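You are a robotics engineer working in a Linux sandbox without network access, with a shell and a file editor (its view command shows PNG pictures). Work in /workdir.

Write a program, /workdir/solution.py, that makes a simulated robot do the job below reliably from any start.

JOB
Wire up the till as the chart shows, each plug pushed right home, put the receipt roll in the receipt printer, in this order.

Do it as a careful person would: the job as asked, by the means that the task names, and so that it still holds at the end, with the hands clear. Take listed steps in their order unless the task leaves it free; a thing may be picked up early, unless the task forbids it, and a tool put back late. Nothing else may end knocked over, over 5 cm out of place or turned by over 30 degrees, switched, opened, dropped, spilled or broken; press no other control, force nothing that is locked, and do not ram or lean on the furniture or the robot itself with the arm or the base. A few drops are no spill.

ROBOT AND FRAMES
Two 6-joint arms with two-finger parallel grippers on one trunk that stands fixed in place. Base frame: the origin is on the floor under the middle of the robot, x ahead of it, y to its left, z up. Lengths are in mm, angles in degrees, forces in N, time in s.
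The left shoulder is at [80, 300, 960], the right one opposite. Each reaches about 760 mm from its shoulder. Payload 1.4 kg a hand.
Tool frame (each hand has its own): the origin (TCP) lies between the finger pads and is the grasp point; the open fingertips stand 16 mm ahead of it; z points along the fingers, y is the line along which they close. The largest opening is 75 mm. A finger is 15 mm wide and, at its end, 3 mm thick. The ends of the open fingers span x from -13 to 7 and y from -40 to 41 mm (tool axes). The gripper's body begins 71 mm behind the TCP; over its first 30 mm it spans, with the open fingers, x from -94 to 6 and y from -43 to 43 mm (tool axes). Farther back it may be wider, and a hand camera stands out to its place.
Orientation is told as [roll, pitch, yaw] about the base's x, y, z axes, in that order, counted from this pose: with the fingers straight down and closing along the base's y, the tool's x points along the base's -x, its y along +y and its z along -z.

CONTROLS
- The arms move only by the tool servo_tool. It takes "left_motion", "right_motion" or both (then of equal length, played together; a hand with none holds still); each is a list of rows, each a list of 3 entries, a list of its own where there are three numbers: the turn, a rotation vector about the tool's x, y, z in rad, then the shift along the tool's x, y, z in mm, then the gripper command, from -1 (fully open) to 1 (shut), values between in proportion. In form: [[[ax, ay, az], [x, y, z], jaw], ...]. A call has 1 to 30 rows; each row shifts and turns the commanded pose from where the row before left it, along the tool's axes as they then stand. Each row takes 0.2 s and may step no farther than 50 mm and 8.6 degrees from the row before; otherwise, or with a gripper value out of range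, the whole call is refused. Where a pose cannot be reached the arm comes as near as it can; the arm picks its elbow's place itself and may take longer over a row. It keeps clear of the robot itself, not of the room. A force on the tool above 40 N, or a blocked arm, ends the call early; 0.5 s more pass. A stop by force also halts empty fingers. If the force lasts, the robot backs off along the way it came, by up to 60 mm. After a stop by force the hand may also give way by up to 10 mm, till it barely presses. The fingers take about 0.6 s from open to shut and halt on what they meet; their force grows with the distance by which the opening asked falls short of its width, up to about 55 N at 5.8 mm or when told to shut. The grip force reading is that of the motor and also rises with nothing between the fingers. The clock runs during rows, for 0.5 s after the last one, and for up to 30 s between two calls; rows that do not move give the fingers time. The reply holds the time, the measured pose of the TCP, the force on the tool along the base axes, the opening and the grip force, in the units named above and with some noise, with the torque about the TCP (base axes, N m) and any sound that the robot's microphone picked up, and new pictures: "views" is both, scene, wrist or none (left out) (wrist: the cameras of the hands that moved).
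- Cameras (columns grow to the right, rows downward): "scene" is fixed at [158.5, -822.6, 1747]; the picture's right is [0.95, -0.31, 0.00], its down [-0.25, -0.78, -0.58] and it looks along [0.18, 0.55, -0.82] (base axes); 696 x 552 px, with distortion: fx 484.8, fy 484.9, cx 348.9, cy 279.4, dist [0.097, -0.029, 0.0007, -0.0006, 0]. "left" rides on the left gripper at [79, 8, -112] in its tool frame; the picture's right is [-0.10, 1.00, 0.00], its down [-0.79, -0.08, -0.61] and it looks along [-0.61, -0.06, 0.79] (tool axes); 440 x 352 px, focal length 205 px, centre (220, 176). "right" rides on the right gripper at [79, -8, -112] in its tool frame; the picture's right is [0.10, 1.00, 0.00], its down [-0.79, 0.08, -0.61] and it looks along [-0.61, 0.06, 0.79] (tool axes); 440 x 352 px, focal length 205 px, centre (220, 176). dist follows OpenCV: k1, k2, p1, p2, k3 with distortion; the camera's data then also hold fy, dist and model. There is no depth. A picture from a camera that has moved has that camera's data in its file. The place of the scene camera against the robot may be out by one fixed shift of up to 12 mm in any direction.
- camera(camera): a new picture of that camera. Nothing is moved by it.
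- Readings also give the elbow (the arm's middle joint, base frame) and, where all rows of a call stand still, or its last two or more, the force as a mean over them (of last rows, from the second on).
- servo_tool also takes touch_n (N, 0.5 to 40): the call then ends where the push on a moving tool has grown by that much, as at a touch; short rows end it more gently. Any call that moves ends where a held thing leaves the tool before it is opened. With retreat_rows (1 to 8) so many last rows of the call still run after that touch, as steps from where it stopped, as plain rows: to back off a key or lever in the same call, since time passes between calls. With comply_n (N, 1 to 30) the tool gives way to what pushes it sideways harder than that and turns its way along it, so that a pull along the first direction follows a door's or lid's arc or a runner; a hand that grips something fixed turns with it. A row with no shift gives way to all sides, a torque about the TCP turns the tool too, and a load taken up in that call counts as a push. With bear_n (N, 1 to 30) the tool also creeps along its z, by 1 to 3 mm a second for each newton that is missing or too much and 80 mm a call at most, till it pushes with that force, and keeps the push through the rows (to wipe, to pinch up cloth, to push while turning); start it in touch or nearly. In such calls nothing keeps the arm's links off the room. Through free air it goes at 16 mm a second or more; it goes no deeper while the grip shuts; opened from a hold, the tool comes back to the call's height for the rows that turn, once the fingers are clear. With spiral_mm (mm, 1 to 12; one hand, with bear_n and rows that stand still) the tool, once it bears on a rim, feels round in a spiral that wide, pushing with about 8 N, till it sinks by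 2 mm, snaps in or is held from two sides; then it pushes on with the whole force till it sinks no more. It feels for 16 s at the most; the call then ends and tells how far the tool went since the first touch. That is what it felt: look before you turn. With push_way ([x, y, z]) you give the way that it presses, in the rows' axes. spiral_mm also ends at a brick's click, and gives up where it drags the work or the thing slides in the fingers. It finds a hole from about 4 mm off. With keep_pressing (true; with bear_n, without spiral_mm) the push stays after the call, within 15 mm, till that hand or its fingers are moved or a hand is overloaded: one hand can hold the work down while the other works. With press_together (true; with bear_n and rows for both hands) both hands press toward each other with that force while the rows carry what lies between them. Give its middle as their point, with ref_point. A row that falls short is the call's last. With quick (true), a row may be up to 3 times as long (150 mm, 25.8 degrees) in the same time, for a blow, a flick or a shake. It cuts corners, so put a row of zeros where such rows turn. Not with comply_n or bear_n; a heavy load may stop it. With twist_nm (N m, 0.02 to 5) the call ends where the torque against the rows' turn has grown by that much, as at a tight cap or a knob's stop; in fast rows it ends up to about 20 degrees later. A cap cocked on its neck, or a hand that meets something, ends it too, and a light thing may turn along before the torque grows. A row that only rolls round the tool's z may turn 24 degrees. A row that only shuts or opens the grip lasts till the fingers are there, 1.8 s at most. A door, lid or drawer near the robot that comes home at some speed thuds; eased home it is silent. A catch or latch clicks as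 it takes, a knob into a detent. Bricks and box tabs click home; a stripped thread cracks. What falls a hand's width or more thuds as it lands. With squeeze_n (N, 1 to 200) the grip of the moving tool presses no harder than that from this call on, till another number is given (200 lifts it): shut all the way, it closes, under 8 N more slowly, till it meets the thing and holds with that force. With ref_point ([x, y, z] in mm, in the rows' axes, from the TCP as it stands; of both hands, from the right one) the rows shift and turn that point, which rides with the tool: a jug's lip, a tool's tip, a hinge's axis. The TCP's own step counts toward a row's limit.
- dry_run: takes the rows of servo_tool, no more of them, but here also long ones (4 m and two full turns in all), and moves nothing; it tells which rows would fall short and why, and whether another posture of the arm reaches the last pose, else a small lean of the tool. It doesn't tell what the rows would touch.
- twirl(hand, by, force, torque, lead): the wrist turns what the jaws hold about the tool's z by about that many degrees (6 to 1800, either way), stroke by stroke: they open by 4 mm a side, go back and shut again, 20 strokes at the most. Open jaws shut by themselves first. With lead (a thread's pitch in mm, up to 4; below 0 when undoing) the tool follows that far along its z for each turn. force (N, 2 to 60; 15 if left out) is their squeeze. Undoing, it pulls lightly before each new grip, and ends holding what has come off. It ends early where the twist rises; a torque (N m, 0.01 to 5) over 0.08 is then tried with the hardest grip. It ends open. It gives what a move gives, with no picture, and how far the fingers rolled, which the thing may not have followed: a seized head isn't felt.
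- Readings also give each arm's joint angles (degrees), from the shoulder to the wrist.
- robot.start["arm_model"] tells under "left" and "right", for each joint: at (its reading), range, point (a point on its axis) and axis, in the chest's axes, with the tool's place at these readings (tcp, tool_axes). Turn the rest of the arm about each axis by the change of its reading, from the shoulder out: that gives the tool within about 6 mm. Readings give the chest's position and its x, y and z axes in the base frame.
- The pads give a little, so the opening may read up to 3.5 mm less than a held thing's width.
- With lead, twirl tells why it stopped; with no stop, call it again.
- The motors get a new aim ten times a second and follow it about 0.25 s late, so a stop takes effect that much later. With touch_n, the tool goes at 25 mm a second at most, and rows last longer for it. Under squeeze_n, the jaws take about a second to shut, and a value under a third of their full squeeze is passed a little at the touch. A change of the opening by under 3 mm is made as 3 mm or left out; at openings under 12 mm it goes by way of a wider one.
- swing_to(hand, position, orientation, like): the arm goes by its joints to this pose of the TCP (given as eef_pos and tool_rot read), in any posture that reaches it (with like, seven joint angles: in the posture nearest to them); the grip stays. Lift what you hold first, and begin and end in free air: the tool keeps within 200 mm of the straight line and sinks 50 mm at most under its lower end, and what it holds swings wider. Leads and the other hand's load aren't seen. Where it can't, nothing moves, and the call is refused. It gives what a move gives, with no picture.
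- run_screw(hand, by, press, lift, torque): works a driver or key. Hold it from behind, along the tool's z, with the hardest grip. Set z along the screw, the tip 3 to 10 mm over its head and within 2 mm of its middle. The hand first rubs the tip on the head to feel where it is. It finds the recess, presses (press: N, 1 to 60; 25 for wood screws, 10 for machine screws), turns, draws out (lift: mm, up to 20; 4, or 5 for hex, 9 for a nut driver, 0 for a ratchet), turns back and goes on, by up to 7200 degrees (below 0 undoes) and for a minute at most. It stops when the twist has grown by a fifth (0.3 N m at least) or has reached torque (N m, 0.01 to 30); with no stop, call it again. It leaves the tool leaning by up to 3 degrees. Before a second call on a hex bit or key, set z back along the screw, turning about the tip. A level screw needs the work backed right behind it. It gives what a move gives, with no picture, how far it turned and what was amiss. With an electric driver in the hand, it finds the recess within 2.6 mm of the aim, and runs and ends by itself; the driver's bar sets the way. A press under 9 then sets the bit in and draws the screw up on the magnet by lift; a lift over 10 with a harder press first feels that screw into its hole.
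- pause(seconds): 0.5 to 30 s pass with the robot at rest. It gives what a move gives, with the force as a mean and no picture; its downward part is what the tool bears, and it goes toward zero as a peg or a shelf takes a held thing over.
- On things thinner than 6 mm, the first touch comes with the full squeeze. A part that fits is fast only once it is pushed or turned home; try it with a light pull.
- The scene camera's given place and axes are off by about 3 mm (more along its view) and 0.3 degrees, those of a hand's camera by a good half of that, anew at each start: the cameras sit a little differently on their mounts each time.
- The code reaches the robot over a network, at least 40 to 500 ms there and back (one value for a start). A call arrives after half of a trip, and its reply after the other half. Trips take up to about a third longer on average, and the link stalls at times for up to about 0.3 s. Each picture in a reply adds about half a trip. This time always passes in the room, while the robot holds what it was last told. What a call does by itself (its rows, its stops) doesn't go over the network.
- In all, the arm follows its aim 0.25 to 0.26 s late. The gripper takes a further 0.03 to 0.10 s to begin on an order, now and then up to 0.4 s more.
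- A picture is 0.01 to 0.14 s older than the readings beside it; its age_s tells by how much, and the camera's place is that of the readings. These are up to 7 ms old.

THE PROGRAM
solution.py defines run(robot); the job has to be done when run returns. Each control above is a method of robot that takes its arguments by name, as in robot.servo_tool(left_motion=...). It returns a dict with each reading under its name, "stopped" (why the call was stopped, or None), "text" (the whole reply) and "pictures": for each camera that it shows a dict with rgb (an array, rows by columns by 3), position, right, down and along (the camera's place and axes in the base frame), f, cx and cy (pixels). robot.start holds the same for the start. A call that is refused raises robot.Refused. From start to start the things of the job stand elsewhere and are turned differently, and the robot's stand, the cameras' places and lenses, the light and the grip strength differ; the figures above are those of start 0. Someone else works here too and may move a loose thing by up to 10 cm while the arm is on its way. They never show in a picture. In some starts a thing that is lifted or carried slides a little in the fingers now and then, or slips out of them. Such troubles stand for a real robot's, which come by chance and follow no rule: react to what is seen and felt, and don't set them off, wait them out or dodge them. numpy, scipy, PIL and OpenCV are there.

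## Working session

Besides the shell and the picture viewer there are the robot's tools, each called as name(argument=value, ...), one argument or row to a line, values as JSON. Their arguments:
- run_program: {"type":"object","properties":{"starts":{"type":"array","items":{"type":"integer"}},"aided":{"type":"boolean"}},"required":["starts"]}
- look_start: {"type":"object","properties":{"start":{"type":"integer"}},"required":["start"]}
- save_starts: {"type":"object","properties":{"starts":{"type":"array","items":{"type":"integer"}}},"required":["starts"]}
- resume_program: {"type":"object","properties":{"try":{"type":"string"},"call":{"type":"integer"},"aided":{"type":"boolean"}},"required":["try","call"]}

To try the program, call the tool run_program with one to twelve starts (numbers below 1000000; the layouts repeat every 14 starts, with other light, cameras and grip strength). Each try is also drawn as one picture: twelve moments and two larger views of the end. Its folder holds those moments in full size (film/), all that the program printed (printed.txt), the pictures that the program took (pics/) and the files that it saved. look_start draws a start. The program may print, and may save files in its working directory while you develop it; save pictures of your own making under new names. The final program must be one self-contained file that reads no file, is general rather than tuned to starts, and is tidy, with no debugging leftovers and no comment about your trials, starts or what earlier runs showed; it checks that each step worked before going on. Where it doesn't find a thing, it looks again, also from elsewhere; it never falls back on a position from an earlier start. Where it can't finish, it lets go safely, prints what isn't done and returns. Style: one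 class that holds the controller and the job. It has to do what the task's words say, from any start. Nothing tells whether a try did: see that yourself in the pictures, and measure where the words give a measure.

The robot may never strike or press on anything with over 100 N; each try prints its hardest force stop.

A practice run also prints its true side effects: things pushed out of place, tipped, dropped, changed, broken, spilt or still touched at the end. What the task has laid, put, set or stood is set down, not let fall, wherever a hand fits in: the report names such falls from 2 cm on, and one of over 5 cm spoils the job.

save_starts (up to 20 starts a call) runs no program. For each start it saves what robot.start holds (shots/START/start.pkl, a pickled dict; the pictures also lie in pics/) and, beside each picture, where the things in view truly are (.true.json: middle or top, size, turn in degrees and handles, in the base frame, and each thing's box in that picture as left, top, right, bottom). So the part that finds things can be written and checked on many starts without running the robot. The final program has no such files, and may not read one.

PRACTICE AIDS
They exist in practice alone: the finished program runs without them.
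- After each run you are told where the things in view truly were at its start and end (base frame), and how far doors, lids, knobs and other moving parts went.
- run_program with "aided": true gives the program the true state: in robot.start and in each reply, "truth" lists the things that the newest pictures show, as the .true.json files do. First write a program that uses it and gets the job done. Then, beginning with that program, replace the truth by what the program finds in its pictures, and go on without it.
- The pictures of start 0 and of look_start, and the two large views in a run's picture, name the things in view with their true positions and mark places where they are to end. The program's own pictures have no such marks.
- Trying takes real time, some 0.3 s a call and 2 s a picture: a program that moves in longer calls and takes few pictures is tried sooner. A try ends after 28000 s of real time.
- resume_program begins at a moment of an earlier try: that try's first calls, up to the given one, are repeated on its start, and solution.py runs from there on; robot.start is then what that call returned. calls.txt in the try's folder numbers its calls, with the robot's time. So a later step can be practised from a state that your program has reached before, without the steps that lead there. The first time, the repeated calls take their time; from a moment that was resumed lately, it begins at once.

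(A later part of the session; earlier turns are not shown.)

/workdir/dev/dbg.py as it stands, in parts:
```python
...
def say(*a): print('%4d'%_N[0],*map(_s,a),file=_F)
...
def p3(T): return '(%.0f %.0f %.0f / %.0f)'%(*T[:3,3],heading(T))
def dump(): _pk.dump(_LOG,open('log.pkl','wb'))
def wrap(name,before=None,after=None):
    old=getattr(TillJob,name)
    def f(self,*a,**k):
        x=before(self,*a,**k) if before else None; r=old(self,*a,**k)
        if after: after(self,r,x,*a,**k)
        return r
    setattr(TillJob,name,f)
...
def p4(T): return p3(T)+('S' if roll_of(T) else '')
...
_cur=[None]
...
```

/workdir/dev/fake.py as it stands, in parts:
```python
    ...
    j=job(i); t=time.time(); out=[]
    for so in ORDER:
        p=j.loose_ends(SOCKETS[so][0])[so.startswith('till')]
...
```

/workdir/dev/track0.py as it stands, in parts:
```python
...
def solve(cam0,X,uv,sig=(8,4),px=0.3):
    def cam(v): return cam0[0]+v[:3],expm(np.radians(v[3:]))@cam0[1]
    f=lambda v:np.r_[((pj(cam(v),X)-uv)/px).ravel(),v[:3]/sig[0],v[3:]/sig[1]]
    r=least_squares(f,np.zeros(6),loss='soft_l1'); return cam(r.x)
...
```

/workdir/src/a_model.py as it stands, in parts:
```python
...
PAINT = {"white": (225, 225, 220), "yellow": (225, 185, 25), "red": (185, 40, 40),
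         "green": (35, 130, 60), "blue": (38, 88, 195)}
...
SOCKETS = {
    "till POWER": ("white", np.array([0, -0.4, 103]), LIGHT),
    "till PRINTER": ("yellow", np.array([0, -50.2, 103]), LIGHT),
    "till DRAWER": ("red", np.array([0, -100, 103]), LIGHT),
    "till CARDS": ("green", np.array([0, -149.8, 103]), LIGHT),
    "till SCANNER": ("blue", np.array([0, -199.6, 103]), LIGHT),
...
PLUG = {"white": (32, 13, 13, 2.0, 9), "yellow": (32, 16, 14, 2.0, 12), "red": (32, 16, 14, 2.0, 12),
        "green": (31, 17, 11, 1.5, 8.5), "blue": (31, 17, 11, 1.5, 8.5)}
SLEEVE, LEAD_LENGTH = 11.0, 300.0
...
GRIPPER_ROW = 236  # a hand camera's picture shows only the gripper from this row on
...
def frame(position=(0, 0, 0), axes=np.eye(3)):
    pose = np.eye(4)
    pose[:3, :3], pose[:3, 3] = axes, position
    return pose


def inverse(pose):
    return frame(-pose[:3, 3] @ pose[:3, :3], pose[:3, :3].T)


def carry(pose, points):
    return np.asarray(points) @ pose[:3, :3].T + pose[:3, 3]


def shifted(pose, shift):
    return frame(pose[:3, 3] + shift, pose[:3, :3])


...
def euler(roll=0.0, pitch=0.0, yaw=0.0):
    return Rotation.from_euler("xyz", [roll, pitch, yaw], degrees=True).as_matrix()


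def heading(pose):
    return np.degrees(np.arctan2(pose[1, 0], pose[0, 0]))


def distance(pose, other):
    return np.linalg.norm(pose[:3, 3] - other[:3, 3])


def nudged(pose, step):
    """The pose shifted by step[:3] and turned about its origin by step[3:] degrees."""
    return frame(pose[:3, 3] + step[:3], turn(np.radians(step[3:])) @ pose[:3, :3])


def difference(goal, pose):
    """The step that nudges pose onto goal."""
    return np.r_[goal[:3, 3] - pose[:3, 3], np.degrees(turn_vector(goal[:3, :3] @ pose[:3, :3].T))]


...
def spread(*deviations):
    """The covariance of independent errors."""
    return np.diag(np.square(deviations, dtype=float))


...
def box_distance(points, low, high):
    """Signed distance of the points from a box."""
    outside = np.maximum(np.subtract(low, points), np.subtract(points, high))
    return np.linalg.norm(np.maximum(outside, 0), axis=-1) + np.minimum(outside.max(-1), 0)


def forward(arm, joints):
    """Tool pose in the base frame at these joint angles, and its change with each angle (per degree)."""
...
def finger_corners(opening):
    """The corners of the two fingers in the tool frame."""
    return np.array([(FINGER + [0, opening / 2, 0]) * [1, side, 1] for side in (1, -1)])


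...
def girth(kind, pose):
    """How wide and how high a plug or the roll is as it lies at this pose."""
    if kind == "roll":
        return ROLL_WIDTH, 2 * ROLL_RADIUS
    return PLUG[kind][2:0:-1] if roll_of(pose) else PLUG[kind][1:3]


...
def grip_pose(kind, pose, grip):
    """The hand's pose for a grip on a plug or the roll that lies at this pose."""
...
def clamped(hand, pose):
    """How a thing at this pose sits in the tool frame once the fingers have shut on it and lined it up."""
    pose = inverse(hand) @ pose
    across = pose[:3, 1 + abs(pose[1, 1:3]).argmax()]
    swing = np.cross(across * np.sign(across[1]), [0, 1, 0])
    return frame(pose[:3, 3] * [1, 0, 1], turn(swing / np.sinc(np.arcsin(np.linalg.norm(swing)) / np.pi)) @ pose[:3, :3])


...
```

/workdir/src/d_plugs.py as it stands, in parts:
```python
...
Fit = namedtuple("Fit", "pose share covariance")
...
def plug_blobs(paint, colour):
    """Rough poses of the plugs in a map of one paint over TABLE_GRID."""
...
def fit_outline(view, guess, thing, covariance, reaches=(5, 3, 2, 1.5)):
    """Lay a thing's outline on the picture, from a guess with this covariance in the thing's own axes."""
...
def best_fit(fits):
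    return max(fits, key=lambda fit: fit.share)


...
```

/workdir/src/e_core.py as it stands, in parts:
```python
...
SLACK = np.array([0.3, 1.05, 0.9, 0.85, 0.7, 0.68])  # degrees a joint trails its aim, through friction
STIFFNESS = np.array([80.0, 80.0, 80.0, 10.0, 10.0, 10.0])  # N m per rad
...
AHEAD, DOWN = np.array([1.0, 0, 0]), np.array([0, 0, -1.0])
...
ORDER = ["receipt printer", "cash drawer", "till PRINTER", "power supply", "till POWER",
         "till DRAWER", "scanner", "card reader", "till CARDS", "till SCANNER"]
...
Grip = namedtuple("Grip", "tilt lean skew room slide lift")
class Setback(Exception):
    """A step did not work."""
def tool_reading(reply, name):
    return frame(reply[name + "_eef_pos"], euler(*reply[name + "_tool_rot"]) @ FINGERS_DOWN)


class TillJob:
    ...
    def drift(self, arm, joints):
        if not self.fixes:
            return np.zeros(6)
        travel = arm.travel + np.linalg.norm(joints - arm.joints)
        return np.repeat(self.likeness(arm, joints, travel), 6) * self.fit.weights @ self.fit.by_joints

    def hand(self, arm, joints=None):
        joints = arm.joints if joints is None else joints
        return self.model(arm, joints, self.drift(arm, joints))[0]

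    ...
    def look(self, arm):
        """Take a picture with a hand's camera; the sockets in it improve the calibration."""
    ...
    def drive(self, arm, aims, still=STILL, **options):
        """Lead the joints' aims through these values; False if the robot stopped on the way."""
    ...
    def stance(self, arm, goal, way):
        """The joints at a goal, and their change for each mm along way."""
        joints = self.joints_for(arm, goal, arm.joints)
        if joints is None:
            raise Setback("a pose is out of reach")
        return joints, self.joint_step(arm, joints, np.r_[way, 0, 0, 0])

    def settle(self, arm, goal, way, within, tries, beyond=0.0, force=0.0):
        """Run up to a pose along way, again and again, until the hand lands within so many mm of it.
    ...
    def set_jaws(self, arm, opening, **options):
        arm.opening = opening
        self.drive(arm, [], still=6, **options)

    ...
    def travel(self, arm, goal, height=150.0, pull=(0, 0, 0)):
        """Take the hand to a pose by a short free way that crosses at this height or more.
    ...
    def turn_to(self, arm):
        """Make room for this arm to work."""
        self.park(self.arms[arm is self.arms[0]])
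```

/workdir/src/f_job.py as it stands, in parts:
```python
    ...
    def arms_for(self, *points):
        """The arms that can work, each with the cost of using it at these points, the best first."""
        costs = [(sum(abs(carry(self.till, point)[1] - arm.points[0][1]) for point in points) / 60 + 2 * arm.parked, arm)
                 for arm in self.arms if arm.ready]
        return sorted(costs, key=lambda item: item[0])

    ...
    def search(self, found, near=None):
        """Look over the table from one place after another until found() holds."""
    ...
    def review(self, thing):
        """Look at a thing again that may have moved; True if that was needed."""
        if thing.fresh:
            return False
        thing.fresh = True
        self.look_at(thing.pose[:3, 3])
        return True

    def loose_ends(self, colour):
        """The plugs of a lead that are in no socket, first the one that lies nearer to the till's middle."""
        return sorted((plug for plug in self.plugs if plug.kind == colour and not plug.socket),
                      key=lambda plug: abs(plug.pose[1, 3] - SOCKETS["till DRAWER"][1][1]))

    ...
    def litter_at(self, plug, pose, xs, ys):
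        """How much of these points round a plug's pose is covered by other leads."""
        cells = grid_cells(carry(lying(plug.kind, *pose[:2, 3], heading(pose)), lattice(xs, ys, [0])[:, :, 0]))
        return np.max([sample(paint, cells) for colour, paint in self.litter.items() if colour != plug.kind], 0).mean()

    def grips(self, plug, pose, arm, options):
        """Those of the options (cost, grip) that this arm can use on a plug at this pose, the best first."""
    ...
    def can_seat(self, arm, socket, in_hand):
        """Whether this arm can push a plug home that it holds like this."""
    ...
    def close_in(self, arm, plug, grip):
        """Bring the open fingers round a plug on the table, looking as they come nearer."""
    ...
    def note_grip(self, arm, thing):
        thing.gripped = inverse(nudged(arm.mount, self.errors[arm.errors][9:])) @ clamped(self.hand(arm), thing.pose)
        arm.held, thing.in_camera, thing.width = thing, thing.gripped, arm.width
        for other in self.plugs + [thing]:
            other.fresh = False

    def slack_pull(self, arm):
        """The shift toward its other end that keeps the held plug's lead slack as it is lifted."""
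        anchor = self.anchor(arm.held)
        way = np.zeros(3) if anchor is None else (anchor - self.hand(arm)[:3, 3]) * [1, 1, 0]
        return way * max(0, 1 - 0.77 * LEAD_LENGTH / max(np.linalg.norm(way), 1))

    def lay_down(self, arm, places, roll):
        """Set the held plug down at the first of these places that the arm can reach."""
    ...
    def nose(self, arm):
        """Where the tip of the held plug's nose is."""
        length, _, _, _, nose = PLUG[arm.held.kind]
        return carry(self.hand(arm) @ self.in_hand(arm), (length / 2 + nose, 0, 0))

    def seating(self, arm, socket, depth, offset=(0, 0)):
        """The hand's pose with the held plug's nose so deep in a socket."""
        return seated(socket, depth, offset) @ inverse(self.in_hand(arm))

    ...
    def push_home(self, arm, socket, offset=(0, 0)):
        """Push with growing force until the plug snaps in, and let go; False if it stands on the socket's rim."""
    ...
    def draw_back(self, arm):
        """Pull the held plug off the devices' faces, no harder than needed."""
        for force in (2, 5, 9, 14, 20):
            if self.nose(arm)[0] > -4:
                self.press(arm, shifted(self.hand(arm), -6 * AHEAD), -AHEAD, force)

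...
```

View /workdir/pics/show.png

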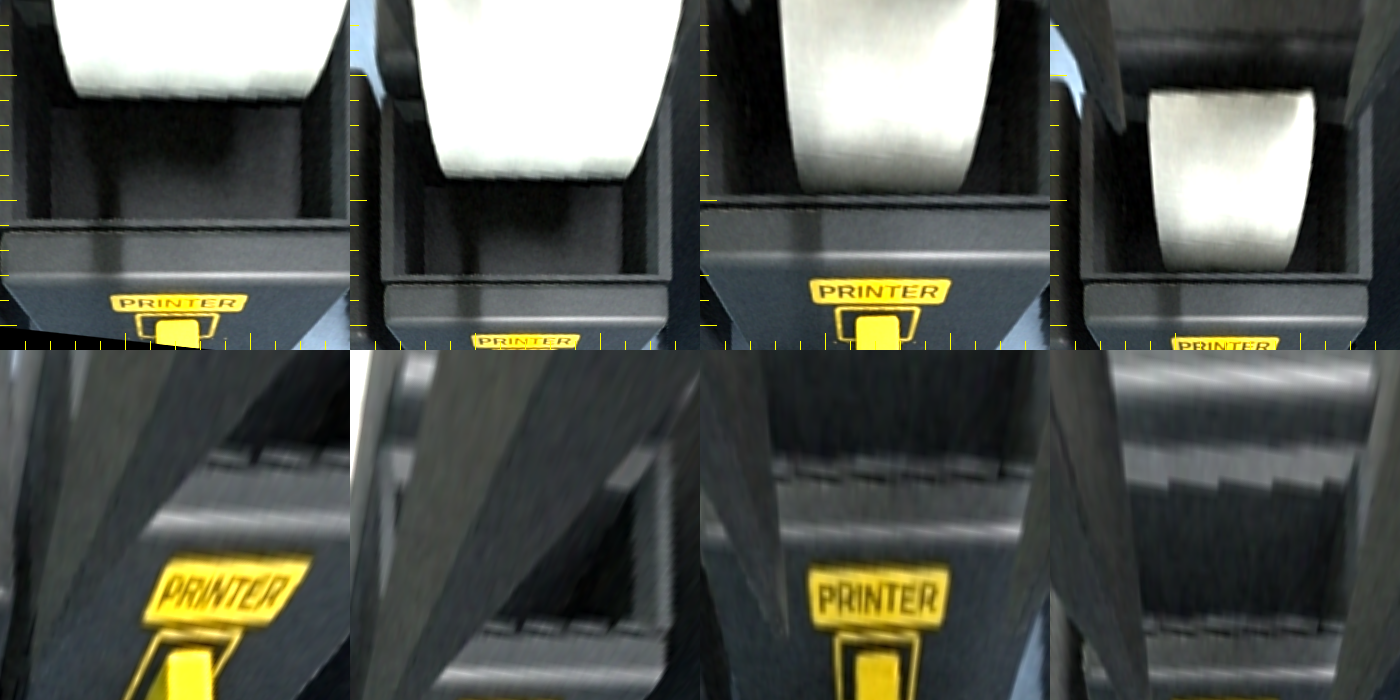

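```bash
cd /workdir && cat > dev/ed.py <<'EOF'
"tiny editing helpers"
import re
class E:
    def __init__(s,p): s.p='/workdir/'+p; s.s=open(s.p).read()
    def __enter__(s): return s
    def __exit__(s,t,*a):
        if t is None: open(s.p,'w').write(s.s)
    def r(s,a,b,n=1):
        assert s.s.count(a)==n,(s.s.count(a),a); s.s=s.s.replace(a,b)
    def d(s,name,text):
        "replace a def (with its decorators) by text"
        m=re.search(r'^( *)(@staticmethod\n *)?def %s\('%name,s.s,re.M); assert m,name
        ind=len(m[1]); body=s.s.index('\n',m.end())
        e=re.compile(r'\n\n+(?= {0,%d}[^ \n])|\n*\Z'%ind).search(s.s,body)
        s.s=s.s[:m.start()]+text.strip('\n')+s.s[e.start():] if text else s.s[:m.start()]+s.s[e.end():]
EOF
cd dev && python - <<'EOF'
from ed import E
with E('src/a_model.py') as e:
    e.r("BAY = np.array([54.0, 130.3, 40.0])","BAY = np.array([54.0, 130.3, 63.5])")
    e.r("DRAWER_LOOP = ((-195, -225, -20), (20, -50, 50))  # the part of the table over which the drawer's lead will hang\n",
        "# The parts of the table over which the printer's and the drawer's lead will hang.\nLOOPS = {\"yellow\": ((-160, -170, -20), (20, 170, 50)), \"red\": ((-195, -225, -20), (20, -50, 50))}\n")
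    e.d('solve_joints','''
def solve_joints(arm, goal, joints, limits=(-360, 360)):
    """Joint angles near the given ones for a tool pose in the base frame, and the miss that remains."""
    scale = np.array([1, 1, 1, 3, 3, 3.0])
    for _ in range(25):
        pose, jacobian = forward(arm, joints)
        miss, jacobian = difference(goal, pose) * scale, jacobian * scale[:, None]
        if np.abs(miss).max() < 0.003:
            break
        step = np.linalg.solve(jacobian.T @ jacobian + 0.01 * np.eye(6), jacobian.T @ miss)
        joints = np.clip(joints + step * min(1, 25 / np.abs(step).max()), *limits)
    return joints, np.linalg.norm(miss)
''')
    e.d('roll_of','''
def roll_of(pose):
    """How far a plug is tipped about its length, from -90 to 90 degrees."""
    return (np.degrees(np.arctan2(pose[2, 1], pose[2, 2])) + 90) % 180 - 90


def on_side(pose):
    return abs(roll_of(pose)) > 55
''')
    e.r("if roll_of(pose) else PLUG","if on_side(pose) else PLUG")
    e.d('lying','''
def lying(kind, x, y, yaw, roll=0.0):
    """The pose of a plug on the table."""
    axes, (_, width, height, radius, _) = euler(roll, 0, yaw), PLUG[kind]
    return frame((x, y, abs(axes[2, 1:]) @ [width / 2 - radius, height / 2 - radius] + radius), axes)
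''')
    e.r('''    width, height = girth(kind, pose)
    lowest = carry(hand, finger_corners(width + grip.room))[..., 2].min()
    return shifted(hand, [0, 0, pose[2, 3] - height / 2 + grip.lift - lowest])
''','''    lowest = carry(hand, finger_corners(girth(kind, pose)[0] + grip.room))[..., 2].min()
    table = pose[2, 3] - lying(kind, 0, 0, 0, roll_of(pose))[2, 3]
    return shifted(hand, [0, 0, table + grip.lift - lowest])
''')
with E('src/d_plugs.py') as e:
    e.d('fit_lying','''
def fit_lying(view, guess, colour, turns, shifts=((0, 0),)):
    """Fit a plug that lies on the table near a guess, starting from these further rolls and these shifts of it.

    Its lead may hold it tipped or with its tail up; if it is nearly level, it is taken to lie flat."""
    fits = []
    for turning, shift in product(turns, shifts):
        start = lying(colour, *guess[:2, 3] + euler(yaw=heading(guess))[:2, :2] @ shift, heading(guess), roll_of(guess) + turning)
        level = np.kron(np.eye(2), euler(roll_of(guess) + turning))
        fit = fit_outline(view, start, colour, level.T @ spread(5, 5, 2.5, 12, 6, 8) @ level, (7, 4, 2.5, 1.5))
        fits.append((fit.share - 0.13 * bool(turning), fit))
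    pose, share, covariance = max(fits, key=lambda item: item[0])[1]
    roll, pitch, yaw = Rotation.from_matrix(pose[:3, :3]).as_euler("xyz", degrees=True)
    symmetry = 90 if PLUG[colour][1] == PLUG[colour][2] else 180
    roll = (roll + symmetry / 2) % symmetry - symmetry / 2
    return Fit(frame(pose[:3, 3], euler(roll * (abs(roll) > 10), pitch * (abs(pitch) > 5), yaw)), share, covariance)
''')
    e.r('''    plugs = []
    for colour, paint in paints.items():
        for guess in plug_blobs(paint, colour):
            flat, on_side = (fit_lying(view, guess, colour, roll) for roll in (0, 90))
            plugs.append((colour, on_side if on_side.share > flat.share + 0.15 else flat))
''','''    plugs = [(colour, fit_lying(view, guess, colour, (0, 90))) for colour in PAINT for guess in plug_blobs(paints[colour], colour)]
''')
with E('src/e_core.py') as e:
    e.r('''ORDER = ["receipt printer", "cash drawer", "till PRINTER", "power supply", "till POWER",
         "till DRAWER", "scanner", "card reader", "till CARDS", "till SCANNER"]''','''ORDER = ["receipt printer", "till PRINTER", "power supply", "till POWER", "cash drawer",
         "till DRAWER", "scanner", "card reader", "till CARDS", "till SCANNER"]
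# Before these sockets are served, these other leads are drawn out from under the loop to come.
CLEAR_FIRST = {"till PRINTER": ["till POWER"], "cash drawer": ["till SCANNER", "till CARDS"]}''')
    e.d('joints_for','''
    def joints_for(self, arm, pose, near=None, spare=6):
        """The joint readings at which the hand is truly at this pose, or None if it is out of reach."""
        offsets, stand, _ = np.split(self.errors[arm.errors], [6, 9])
        goal, (low, high) = shifted(self.till @ pose, -stand), arm.limits + [[spare], [-spare]]
        if near is None:
            wrist = carry(goal, [-43, 0, -240]) - arm.points[0]
            near = np.clip([-arm.side * np.degrees(np.arctan2(wrist[1], wrist[0])), 25, 90, 30, 90, 0] - offsets, low, high)
        joints, miss = solve_joints(arm, goal, near + offsets, offsets + [np.minimum(low, near - 1), np.maximum(high, near + 1)])
        return None if miss > 0.5 else joints - offsets - self.drift(arm, joints - offsets)
''')
    e.r("solve_joints(arm, tool_reading(reply, arm.name), rounded, 0)[0]","solve_joints(arm, tool_reading(reply, arm.name), rounded)[0]")
    e.r("following = self.joints_for(arm, pose, joints)","following = self.joints_for(arm, pose, joints, 1)")
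    e.r("joints = self.joints_for(arm, goal, arm.joints)\n","joints = self.joints_for(arm, goal, arm.joints, 1)\n")
    e.d('sight_held','''
    @staticmethod
    def sight_held(view, plug):
        """Measure how a plug sits in the fingers; the middle one of the last sightings counts."""
        view.free[GRIPPER_ROW:] = 0
        fit = best_fit(fit_outline(view, view.pose @ nudged(plug.gripped, [0, shift, 0, 0, 0, 0]), plug.kind,
                                   spread(1, 3, 3, 0.5, 5, 0.5), (6, 3, 2, 1.5)) for shift in (0, -3, 3))
        if fit.share > 0.4:
            plug.sightings = plug.sightings[-2:] + [inverse(view.pose) @ fit.pose]
            plug.in_camera = sorted(plug.sightings, key=lambda pose: -pose[1, 0])[len(plug.sightings) // 2]
''')
    e.d('give','''
    def give(self, arm, joints, force):
        """How far each joint's aim has to lead for a force on a plug's nose in the fingers."""
        tool, jacobian = forward(arm, joints)
        force = self.till[:3, :3] @ force
        load = np.r_[np.degrees(force), np.cross(tool[:3, :3] @ NOSE, force)]
        return np.degrees(load @ jacobian / 1000 / STIFFNESS)
''')
    e.r("share * force * self.give(arm, joints, way) for share","self.give(arm, joints, share * force * way) for share")
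    e.d('press','''
    def press(self, arm, goal, force):
        """Push toward a pose with a pulse of this force, keeping the soft wrist straight."""
        size = np.linalg.norm(force)
        joints, advance = self.stance(arm, goal, force / size)
        ramp = np.r_[min(2.5, size / 4):size:4.5] / size
        shares = np.r_[ramp, 1, 1, 1, ramp[::-1]]
        self.drive(arm, joints + np.copysign(SLACK, advance) + np.outer(shares, self.give(arm, joints, force)))
''')
    e.r("STILL = 4 ","NOSE = np.array([-15.0, 0.0, 29.0])  # about where a held plug's nose is in the tool frame\nSTILL = 4 ")
    e.r("PATIENCE = 10 ","# The pushes that drive a plug home, in N: ever harder, and to one side or another to free it where it binds.\nPUSHES = np.array([(8, 0, 0), (15, 0, 0), (21, 0, 0), (25, 0, -2), (28, 0, -4), (29, 0, 3), (30, 3, -1), (31, -3, -1)], float)\nPATIENCE = 10 ")
with E('src/f_job.py') as e:
    e.r("24 * self.give(arm, joints, AHEAD)","self.give(arm, joints, 24 * AHEAD)")
    e.d('plan_grip','''
    def plan_grip(self, plug, pose, socket):
        """The best (cost, arm, grip) to take a plug at this pose straight to a socket, or None."""
        if on_side(pose):
            return None
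        roll, plans = roll_of(pose), []
        holds = [Grip(tilt, roll, 0, 0, slide, 0) for tilt in (43, 48.5, 35) for slide in (-3, -7, 1)]
        leans = roll + np.array([0, 9, -9] + [-np.copysign(16, roll)] * (abs(roll) > 20))
        for arm_cost, arm in self.arms_for(pose[:3, 3], SOCKETS[socket][1]):
            if plans and arm_cost > plans[0][0]:
                break
            options = [(abs(hold.tilt - 43) / 2 + abs(hold.slide + 3) / 2 + abs(lean - 0.65 * roll) / 2 + abs(skew) / 4
                        + abs(22 - abs(lean) / 2 - room) / 5 + lift, hold._replace(lean=lean, skew=skew, room=room, lift=lift))
                       for hold in holds if self.can_seat(arm, socket, clamped(grip_pose(plug.kind, pose, hold), pose))
                       for lean, skew, room, lift in product(leans, (0, 12, -12), (22, 12), (0, 4.5))]
            plans += [(arm_cost + cost, arm, grip) for cost, grip in islice(self.grips(plug, pose, arm, options), 1)]
        return min(plans, key=lambda plan: plan[0], default=None)
''')
    e.d('free_places','''
    def free_places(self, plug, near):
        """Poses on the open table, near this one, to which a plug's lead lets it go, the best first.

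        A lead that is fast at its other end twists the less, the straighter it runs."""
        rated, anchor = [], self.anchor(plug)
        xs = np.unique(np.clip(near[0, 3] + np.array([-100, -50, -25, 0, 25, 50, 100]), -195, -70))
        for x, aside, turning in product(xs, np.r_[-210:211:30], np.r_[-120:121:30]):
            place = lying(plug.kind, x, near[1, 3] + aside, heading(near) + turning)
            cost = distance(place, near) / 10 + abs(turning) / 8
            if anchor is not None:
                way = carry(place, (-27, 0, 0)) - anchor
                if np.linalg.norm(way) > LEAD_LENGTH - 25:
                    continue
                cost += (LEAD_LENGTH - way @ place[:3, 0]) / (5 if on_side(plug.pose) else 15)
            cost += 150 * self.litter_at(plug, place, np.r_[-24:31:6], np.r_[-24:25:4])
            cost += sum(20 for colour, zone in LOOPS.items() if colour != plug.kind and box_distance(place[:3, 3], *zone) < 10)
            rated.append((cost, place))
        return [place for _, place in sorted(rated, key=lambda item: item[0])]
''')
    e.r('''        rolls = self.dice.permutation([35, 145]) if roll_of(plug.pose) else [0]
        options = [(abs(grip.tilt - 20) / 10 + abs(grip.lean) / 3 + abs((grip.skew + 90) % 180 - 90) / 5
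                    + (22 - grip.room) / 5 + grip.lift / 2, grip)
                   for grip in map(Grip._make, product((0,) if rolls[0] else (35, 20, 0), (0, 10, -10, 18, -18, 26, -26),
                                                       (0, 20, -20, 180, 160, 200), (22, 12), (0,), (0, 4.5)))]
''','''        roll, rolls, tilts = roll_of(plug.pose), [0], (35, 20, 0)
        if on_side(plug.pose):
            roll, rolls, tilts = roll - np.copysign(90, roll), np.copysign([35, 145], roll), (0,)
        options = [(abs(grip.tilt - 20) / 10 + abs(grip.lean * np.cos(np.radians(grip.skew)) - 0.7 * roll) / 3
                    + abs((grip.skew + 90) % 180 - 90) / 5 + (22 - grip.room) / 5 + grip.lift / 2, grip)
                   for grip in map(Grip._make, product(tilts, (0, 10, -10, 18, -18, 26, -26),
                                                       (0, 20, -20, 180, 160, 200), (22, 12), (0,), (0, 4.5)))]
''')
    e.r("for (_, arm, grip), roll in product(ways, rolls):","for roll, (_, arm, grip) in product(rolls, ways):")
    e.r('''        fit = fit_lying(self.look(arm), plug.pose, plug.kind, roll_of(plug.pose), ((0, 0), (6, 0), (-6, 0), (0, 6), (0, -6)))
        if fit.share < 0.45 or distance(fit.pose, plug.pose) > 15:
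            plug.fresh = False
            raise Setback(f"a {plug.kind} plug is not where it was")
        plug.pose = fit.pose
''','''        fit = fit_lying(self.look(arm), plug.pose, plug.kind, (0, 30, -30), ((0, 0), (6, 0), (-6, 0), (0, 6), (0, -6)))
        plug.fresh = fit.share > 0.45 and distance(fit.pose, plug.pose) < 15
        if not plug.fresh:
            raise Setback(f"a {plug.kind} plug is not where it was")
        planned, plug.pose = plug.pose, fit.pose
        if abs(roll_of(fit.pose) - roll_of(planned)) % 165 > 15 or abs(fit.pose[2, 0] - planned[2, 0]) > 0.15:
            raise Setback(f"a {plug.kind} plug lies tipped")
''')
    e.r("fit.covariance + spread(0.7, 1.5, 0.7, 0.5, 0.5, 1), (6, 3, 2, 1.5))","spread(1.5, 2, 1.5, 0.5, 0.5, 2), (6, 3, 2, 1.5))")
    e.d('pick','''
    def pick(self, arm, plug, grip, squarely=True):
        """Grip a plug; the fingers' opening tells whether they have it, and by which faces."""
        self.turn_to(arm)
        arm.opening = girth(plug.kind, plug.pose)[0] + grip.room
        self.close_in(arm, plug, grip)
        self.set_jaws(arm, 0)
        width, height = girth(plug.kind, plug.pose)
        if abs(arm.width + 1 - width) > 1:
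            plug.fresh = abs(arm.width + 1 - height) < 0.7
            if plug.fresh:
                plug.pose = lying(plug.kind, *plug.pose[:2, 3], heading(plug.pose), roll_of(plug.pose) + 90)
            if squarely or plug.fresh or not min(width, height) - 2 < arm.width < np.hypot(width, height) - 1:
                raise Setback(f"the fingers missed a {plug.kind} plug")
        self.note_grip(arm, plug)
''')
    e.r("arm.held, thing.in_camera, thing.width = thing, thing.gripped, arm.width","arm.held, thing.in_camera, thing.width, thing.sightings = thing, thing.gripped, arm.width, []")
    e.r("        self.pick(arm, plug, grip)\n        self.lay_down(arm, [place], roll)","        self.pick(arm, plug, grip, squarely=False)\n        self.lay_down(arm, [place], roll)")
    e.d('plug_in','''
    def plug_in(self, arm, socket):
        """Carry the held plug to a socket, line it up by sight and push it home."""
        plug, binds = arm.held, 0
        self.travel(arm, self.seating(arm, socket, -40, (0, 5)), max(SOCKETS[socket][1][2] + 25, 95), self.slack_pull(arm))
        self.look(arm)
        for offset in ((0, 0.5), (0, 0.5), (1.2, 1.5), (-1.2, -0.5), (-1.2, 1.5), (1.2, -0.5)):
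            self.settle(arm, self.seating(arm, socket, -12, (0, -2)), AHEAD, 3, 2)
            self.look(arm)
            self.settle(arm, self.seating(arm, socket, -4, offset), AHEAD, 2, 2)
            self.look(arm)
            self.settle(arm, self.seating(arm, socket, 0, offset), AHEAD, 1.3, 5, beyond=3.5, force=3)
            touch = self.nose(arm)[0]
            if self.push_home(arm, socket, offset):
                return
            if self.nose(arm)[0] < touch + 1.5:
                ray = plug.gripped[:3, 3] / np.linalg.norm(plug.gripped[:3, 3])
                plug.gripped = shifted(plug.gripped, -0.7 * self.nose(arm)[0] * ray)
            else:
                binds += 1
            plug.sightings = []
            self.draw_back(arm)
            if binds == 2:
                break
        raise Setback(f"a {plug.kind} plug did not go into the {socket} socket")
''')
    e.r('''        for force in (9, 16, 22, 26, 29, 31):
            self.press(arm, self.seating(arm, socket, self.nose(arm)[0] + 2.5, offset), AHEAD, force)''','''        for force in PUSHES:
            self.press(arm, self.seating(arm, socket, self.nose(arm)[0] + 2.5, offset), force)''')
    e.r("(force > 20 and depth < min(first + 1.5, 3.5))","(force[0] > 20 and depth < first + 1.5)")
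    e.r("self.press(arm, shifted(self.hand(arm), -6 * AHEAD), -AHEAD, force)","self.press(arm, shifted(self.hand(arm), -6 * AHEAD), -force * AHEAD)")
    e.r("PLUG[plug.kind][4] - 1)","PLUG[plug.kind][4])",2)
    e.d('open_sockets','''
    def open_sockets(self):
        """The sockets that still lack a plug, in the order to serve them."""
        return [socket for socket in ORDER if all(plug.socket != socket for plug in self.plugs)]
''')
    e.d('make_room','''
    def make_room(self, socket, zone):
        """Get the lead for a socket out of a zone of the table; False if there is nothing to do about it.

        It is drawn out by its far end if there is table enough for that, else by the end in the zone."""
        colour = SOCKETS[socket][0]
        ends, moves = self.loose_ends(colour), self.setbacks[colour]
        if len(ends) < 2 or box_distance(ends[0].pose[:3, 3], *zone) > 0 or moves > 2:
            return False
        plug = ends[bool(moves < 2 and ends[1].pose[1, 3] < zone[0][1])]
        if not (self.review(ends[0]) or self.review(plug)):
            x, y = plug.pose[:2, 3]
            near = (zone[0][0] - 30, y) if plug is ends[0] else (x, zone[0][1] - LEAD_LENGTH - 75)
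            self.setbacks[colour] += 1
            self.shift(plug, socket, lying(colour, *near, heading(plug.pose)))
        return True
''')
    e.r('''        if socket == "cash drawer" and self.make_room():
''','''        if any(self.make_room(other, LOOPS[colour]) for other in CLEAR_FIRST.get(socket, [])):
''')
    e.r("        for rank, plug in enumerate(self.loose_ends(colour)):","        for rank, plug in enumerate(self.loose_ends(colour)[::-1 if socket == \"power supply\" else 1]):")
with E('dev/dbg.py') as e:
    e.r("def p4(T): return p3(T)+('S' if roll_of(T) else '')","def p4(T): return p3(T)+('R%.0f'%roll_of(T) if abs(roll_of(T))>3 else '')+('P%.0f'%np.degrees(-T[2,0]) if abs(T[2,0])>.06 else '')")
    e.r("'(t%g l%g k%g r%g s%g u%g)'","'(t%g l%.0f k%g r%g s%g u%g)'")
    e.r("lambda s,r,x,arm,goal,force:" if 0 else "lambda s,r,x,arm,goal,way,force:say('  press',int(force*way[0]),","lambda s,r,x,arm,goal,force:say('  press',int(force[0]),")
    e.r("lambda s,arm,plug,grip:say('WORK'","lambda s,arm,plug,grip,**k:say('WORK'")
    e.r("lambda s,r,x,arm,thing,grip:say(","lambda s,r,x,arm,thing,grip,**k:say(")
    e.r("wrap('recover',lambda s,why:say('SETBACK',_cur[0],':',why,[a.width for a in s.arms]))","""def _state(s): _pk.dump({k:v for k,v in vars(s).items() if k not in('robot','reply')},open('state_%d.pkl'%_N[0],'wb'))
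wrap('recover',lambda s,why:(_state(s),say('SETBACK',_cur[0],':',why,[a.width for a in s.arms])))""")
    e.r("('held',getattr(h,'share',0.),","('held',_best[0],")
EOF
cd .. && ./build.sh none.py && cd dev && sed -i 's/for so in ORDER:/for so in ORDER:/; s/\[so.startswith(.till.)\]/[so.startswith("till")!=(SOCKETS[so][0]=="white")]/' fake.py && OMP_NUM_THREADS=1 timeout 550 python fake.py 0 3 7
```

```text
Traceback (most recent call last):
  File "/workdir/dev/fake.py", line 18, in <module>
    pl=j.plan_grip(p,p.pose,so)
  File "/workdir/dev/main.py", line 1187, in plan_grip
    leans = roll + np.array([0, 9, -9] + [-np.copysign(16, roll)] * (abs(roll) > 20))
                                         ~~~~~~~~~~~~~~~~~~~~~~~~~^~~~~~~~~~~~~~~~~~
TypeError: can't multiply sequence by non-int of type 'numpy.bool'
```

```bash
cd /workdir; ls; wc -l src/*.py dev/*.py; cat build.sh
```

```text
__pycache__
build.sh
dev
pics
runs
shots
solution.py
src
src_v1
start0
   245 src/a_model.py
    90 src/b_scene.py
   145 src/c_marks.py
   211 src/d_plugs.py
   349 src/e_core.py
   511 src/f_job.py
    13 dev/avg.py
    33 dev/ba0.py
    37 dev/ba1.py
    32 dev/base.py
    15 dev/bay.py
    21 dev/bias.py
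    21 dev/boxes.py
    53 dev/common.py
    59 dev/dbg.py
    42 dev/dims.py
   111 dev/direct.py
    15 dev/ed.py
    19 dev/exp.py
    24 dev/fake.py
    20 dev/ff.py
    13 dev/gaps.py
    13 dev/gm.py
    22 dev/heldfit.py
    10 dev/jump.py
    46 dev/kfit.py
    41 dev/kin.py
    20 dev/lay.py
  1551 dev/main.py
     0 dev/none.py
    16 dev/pecks.py
    21 dev/pickfit.py
    68 dev/plug0.py
    33 dev/plug1.py
    28 dev/rollfit.py
    10 dev/show.py
    16 dev/stiff.py
    13 dev/t1.py
    16 dev/t2.py
    26 dev/t3.py
     8 dev/t4.py
    22 dev/tcpx.py
    75 dev/track0.py
    15 dev/walk.py
  4149 total
#!/bin/bash
# build.sh [extra dev file]: src/*.py -> dev/main.py ; solution.py = main + dbg + extra ; "final" = main only
cd /workdir; cat src/*.py > dev/main.py
if [ "$1" = final ]; then cp dev/main.py solution.py; else cat dev/main.py dev/dbg.py dev/$1 > solution.py; fi
python -m py_compile solution.py
```

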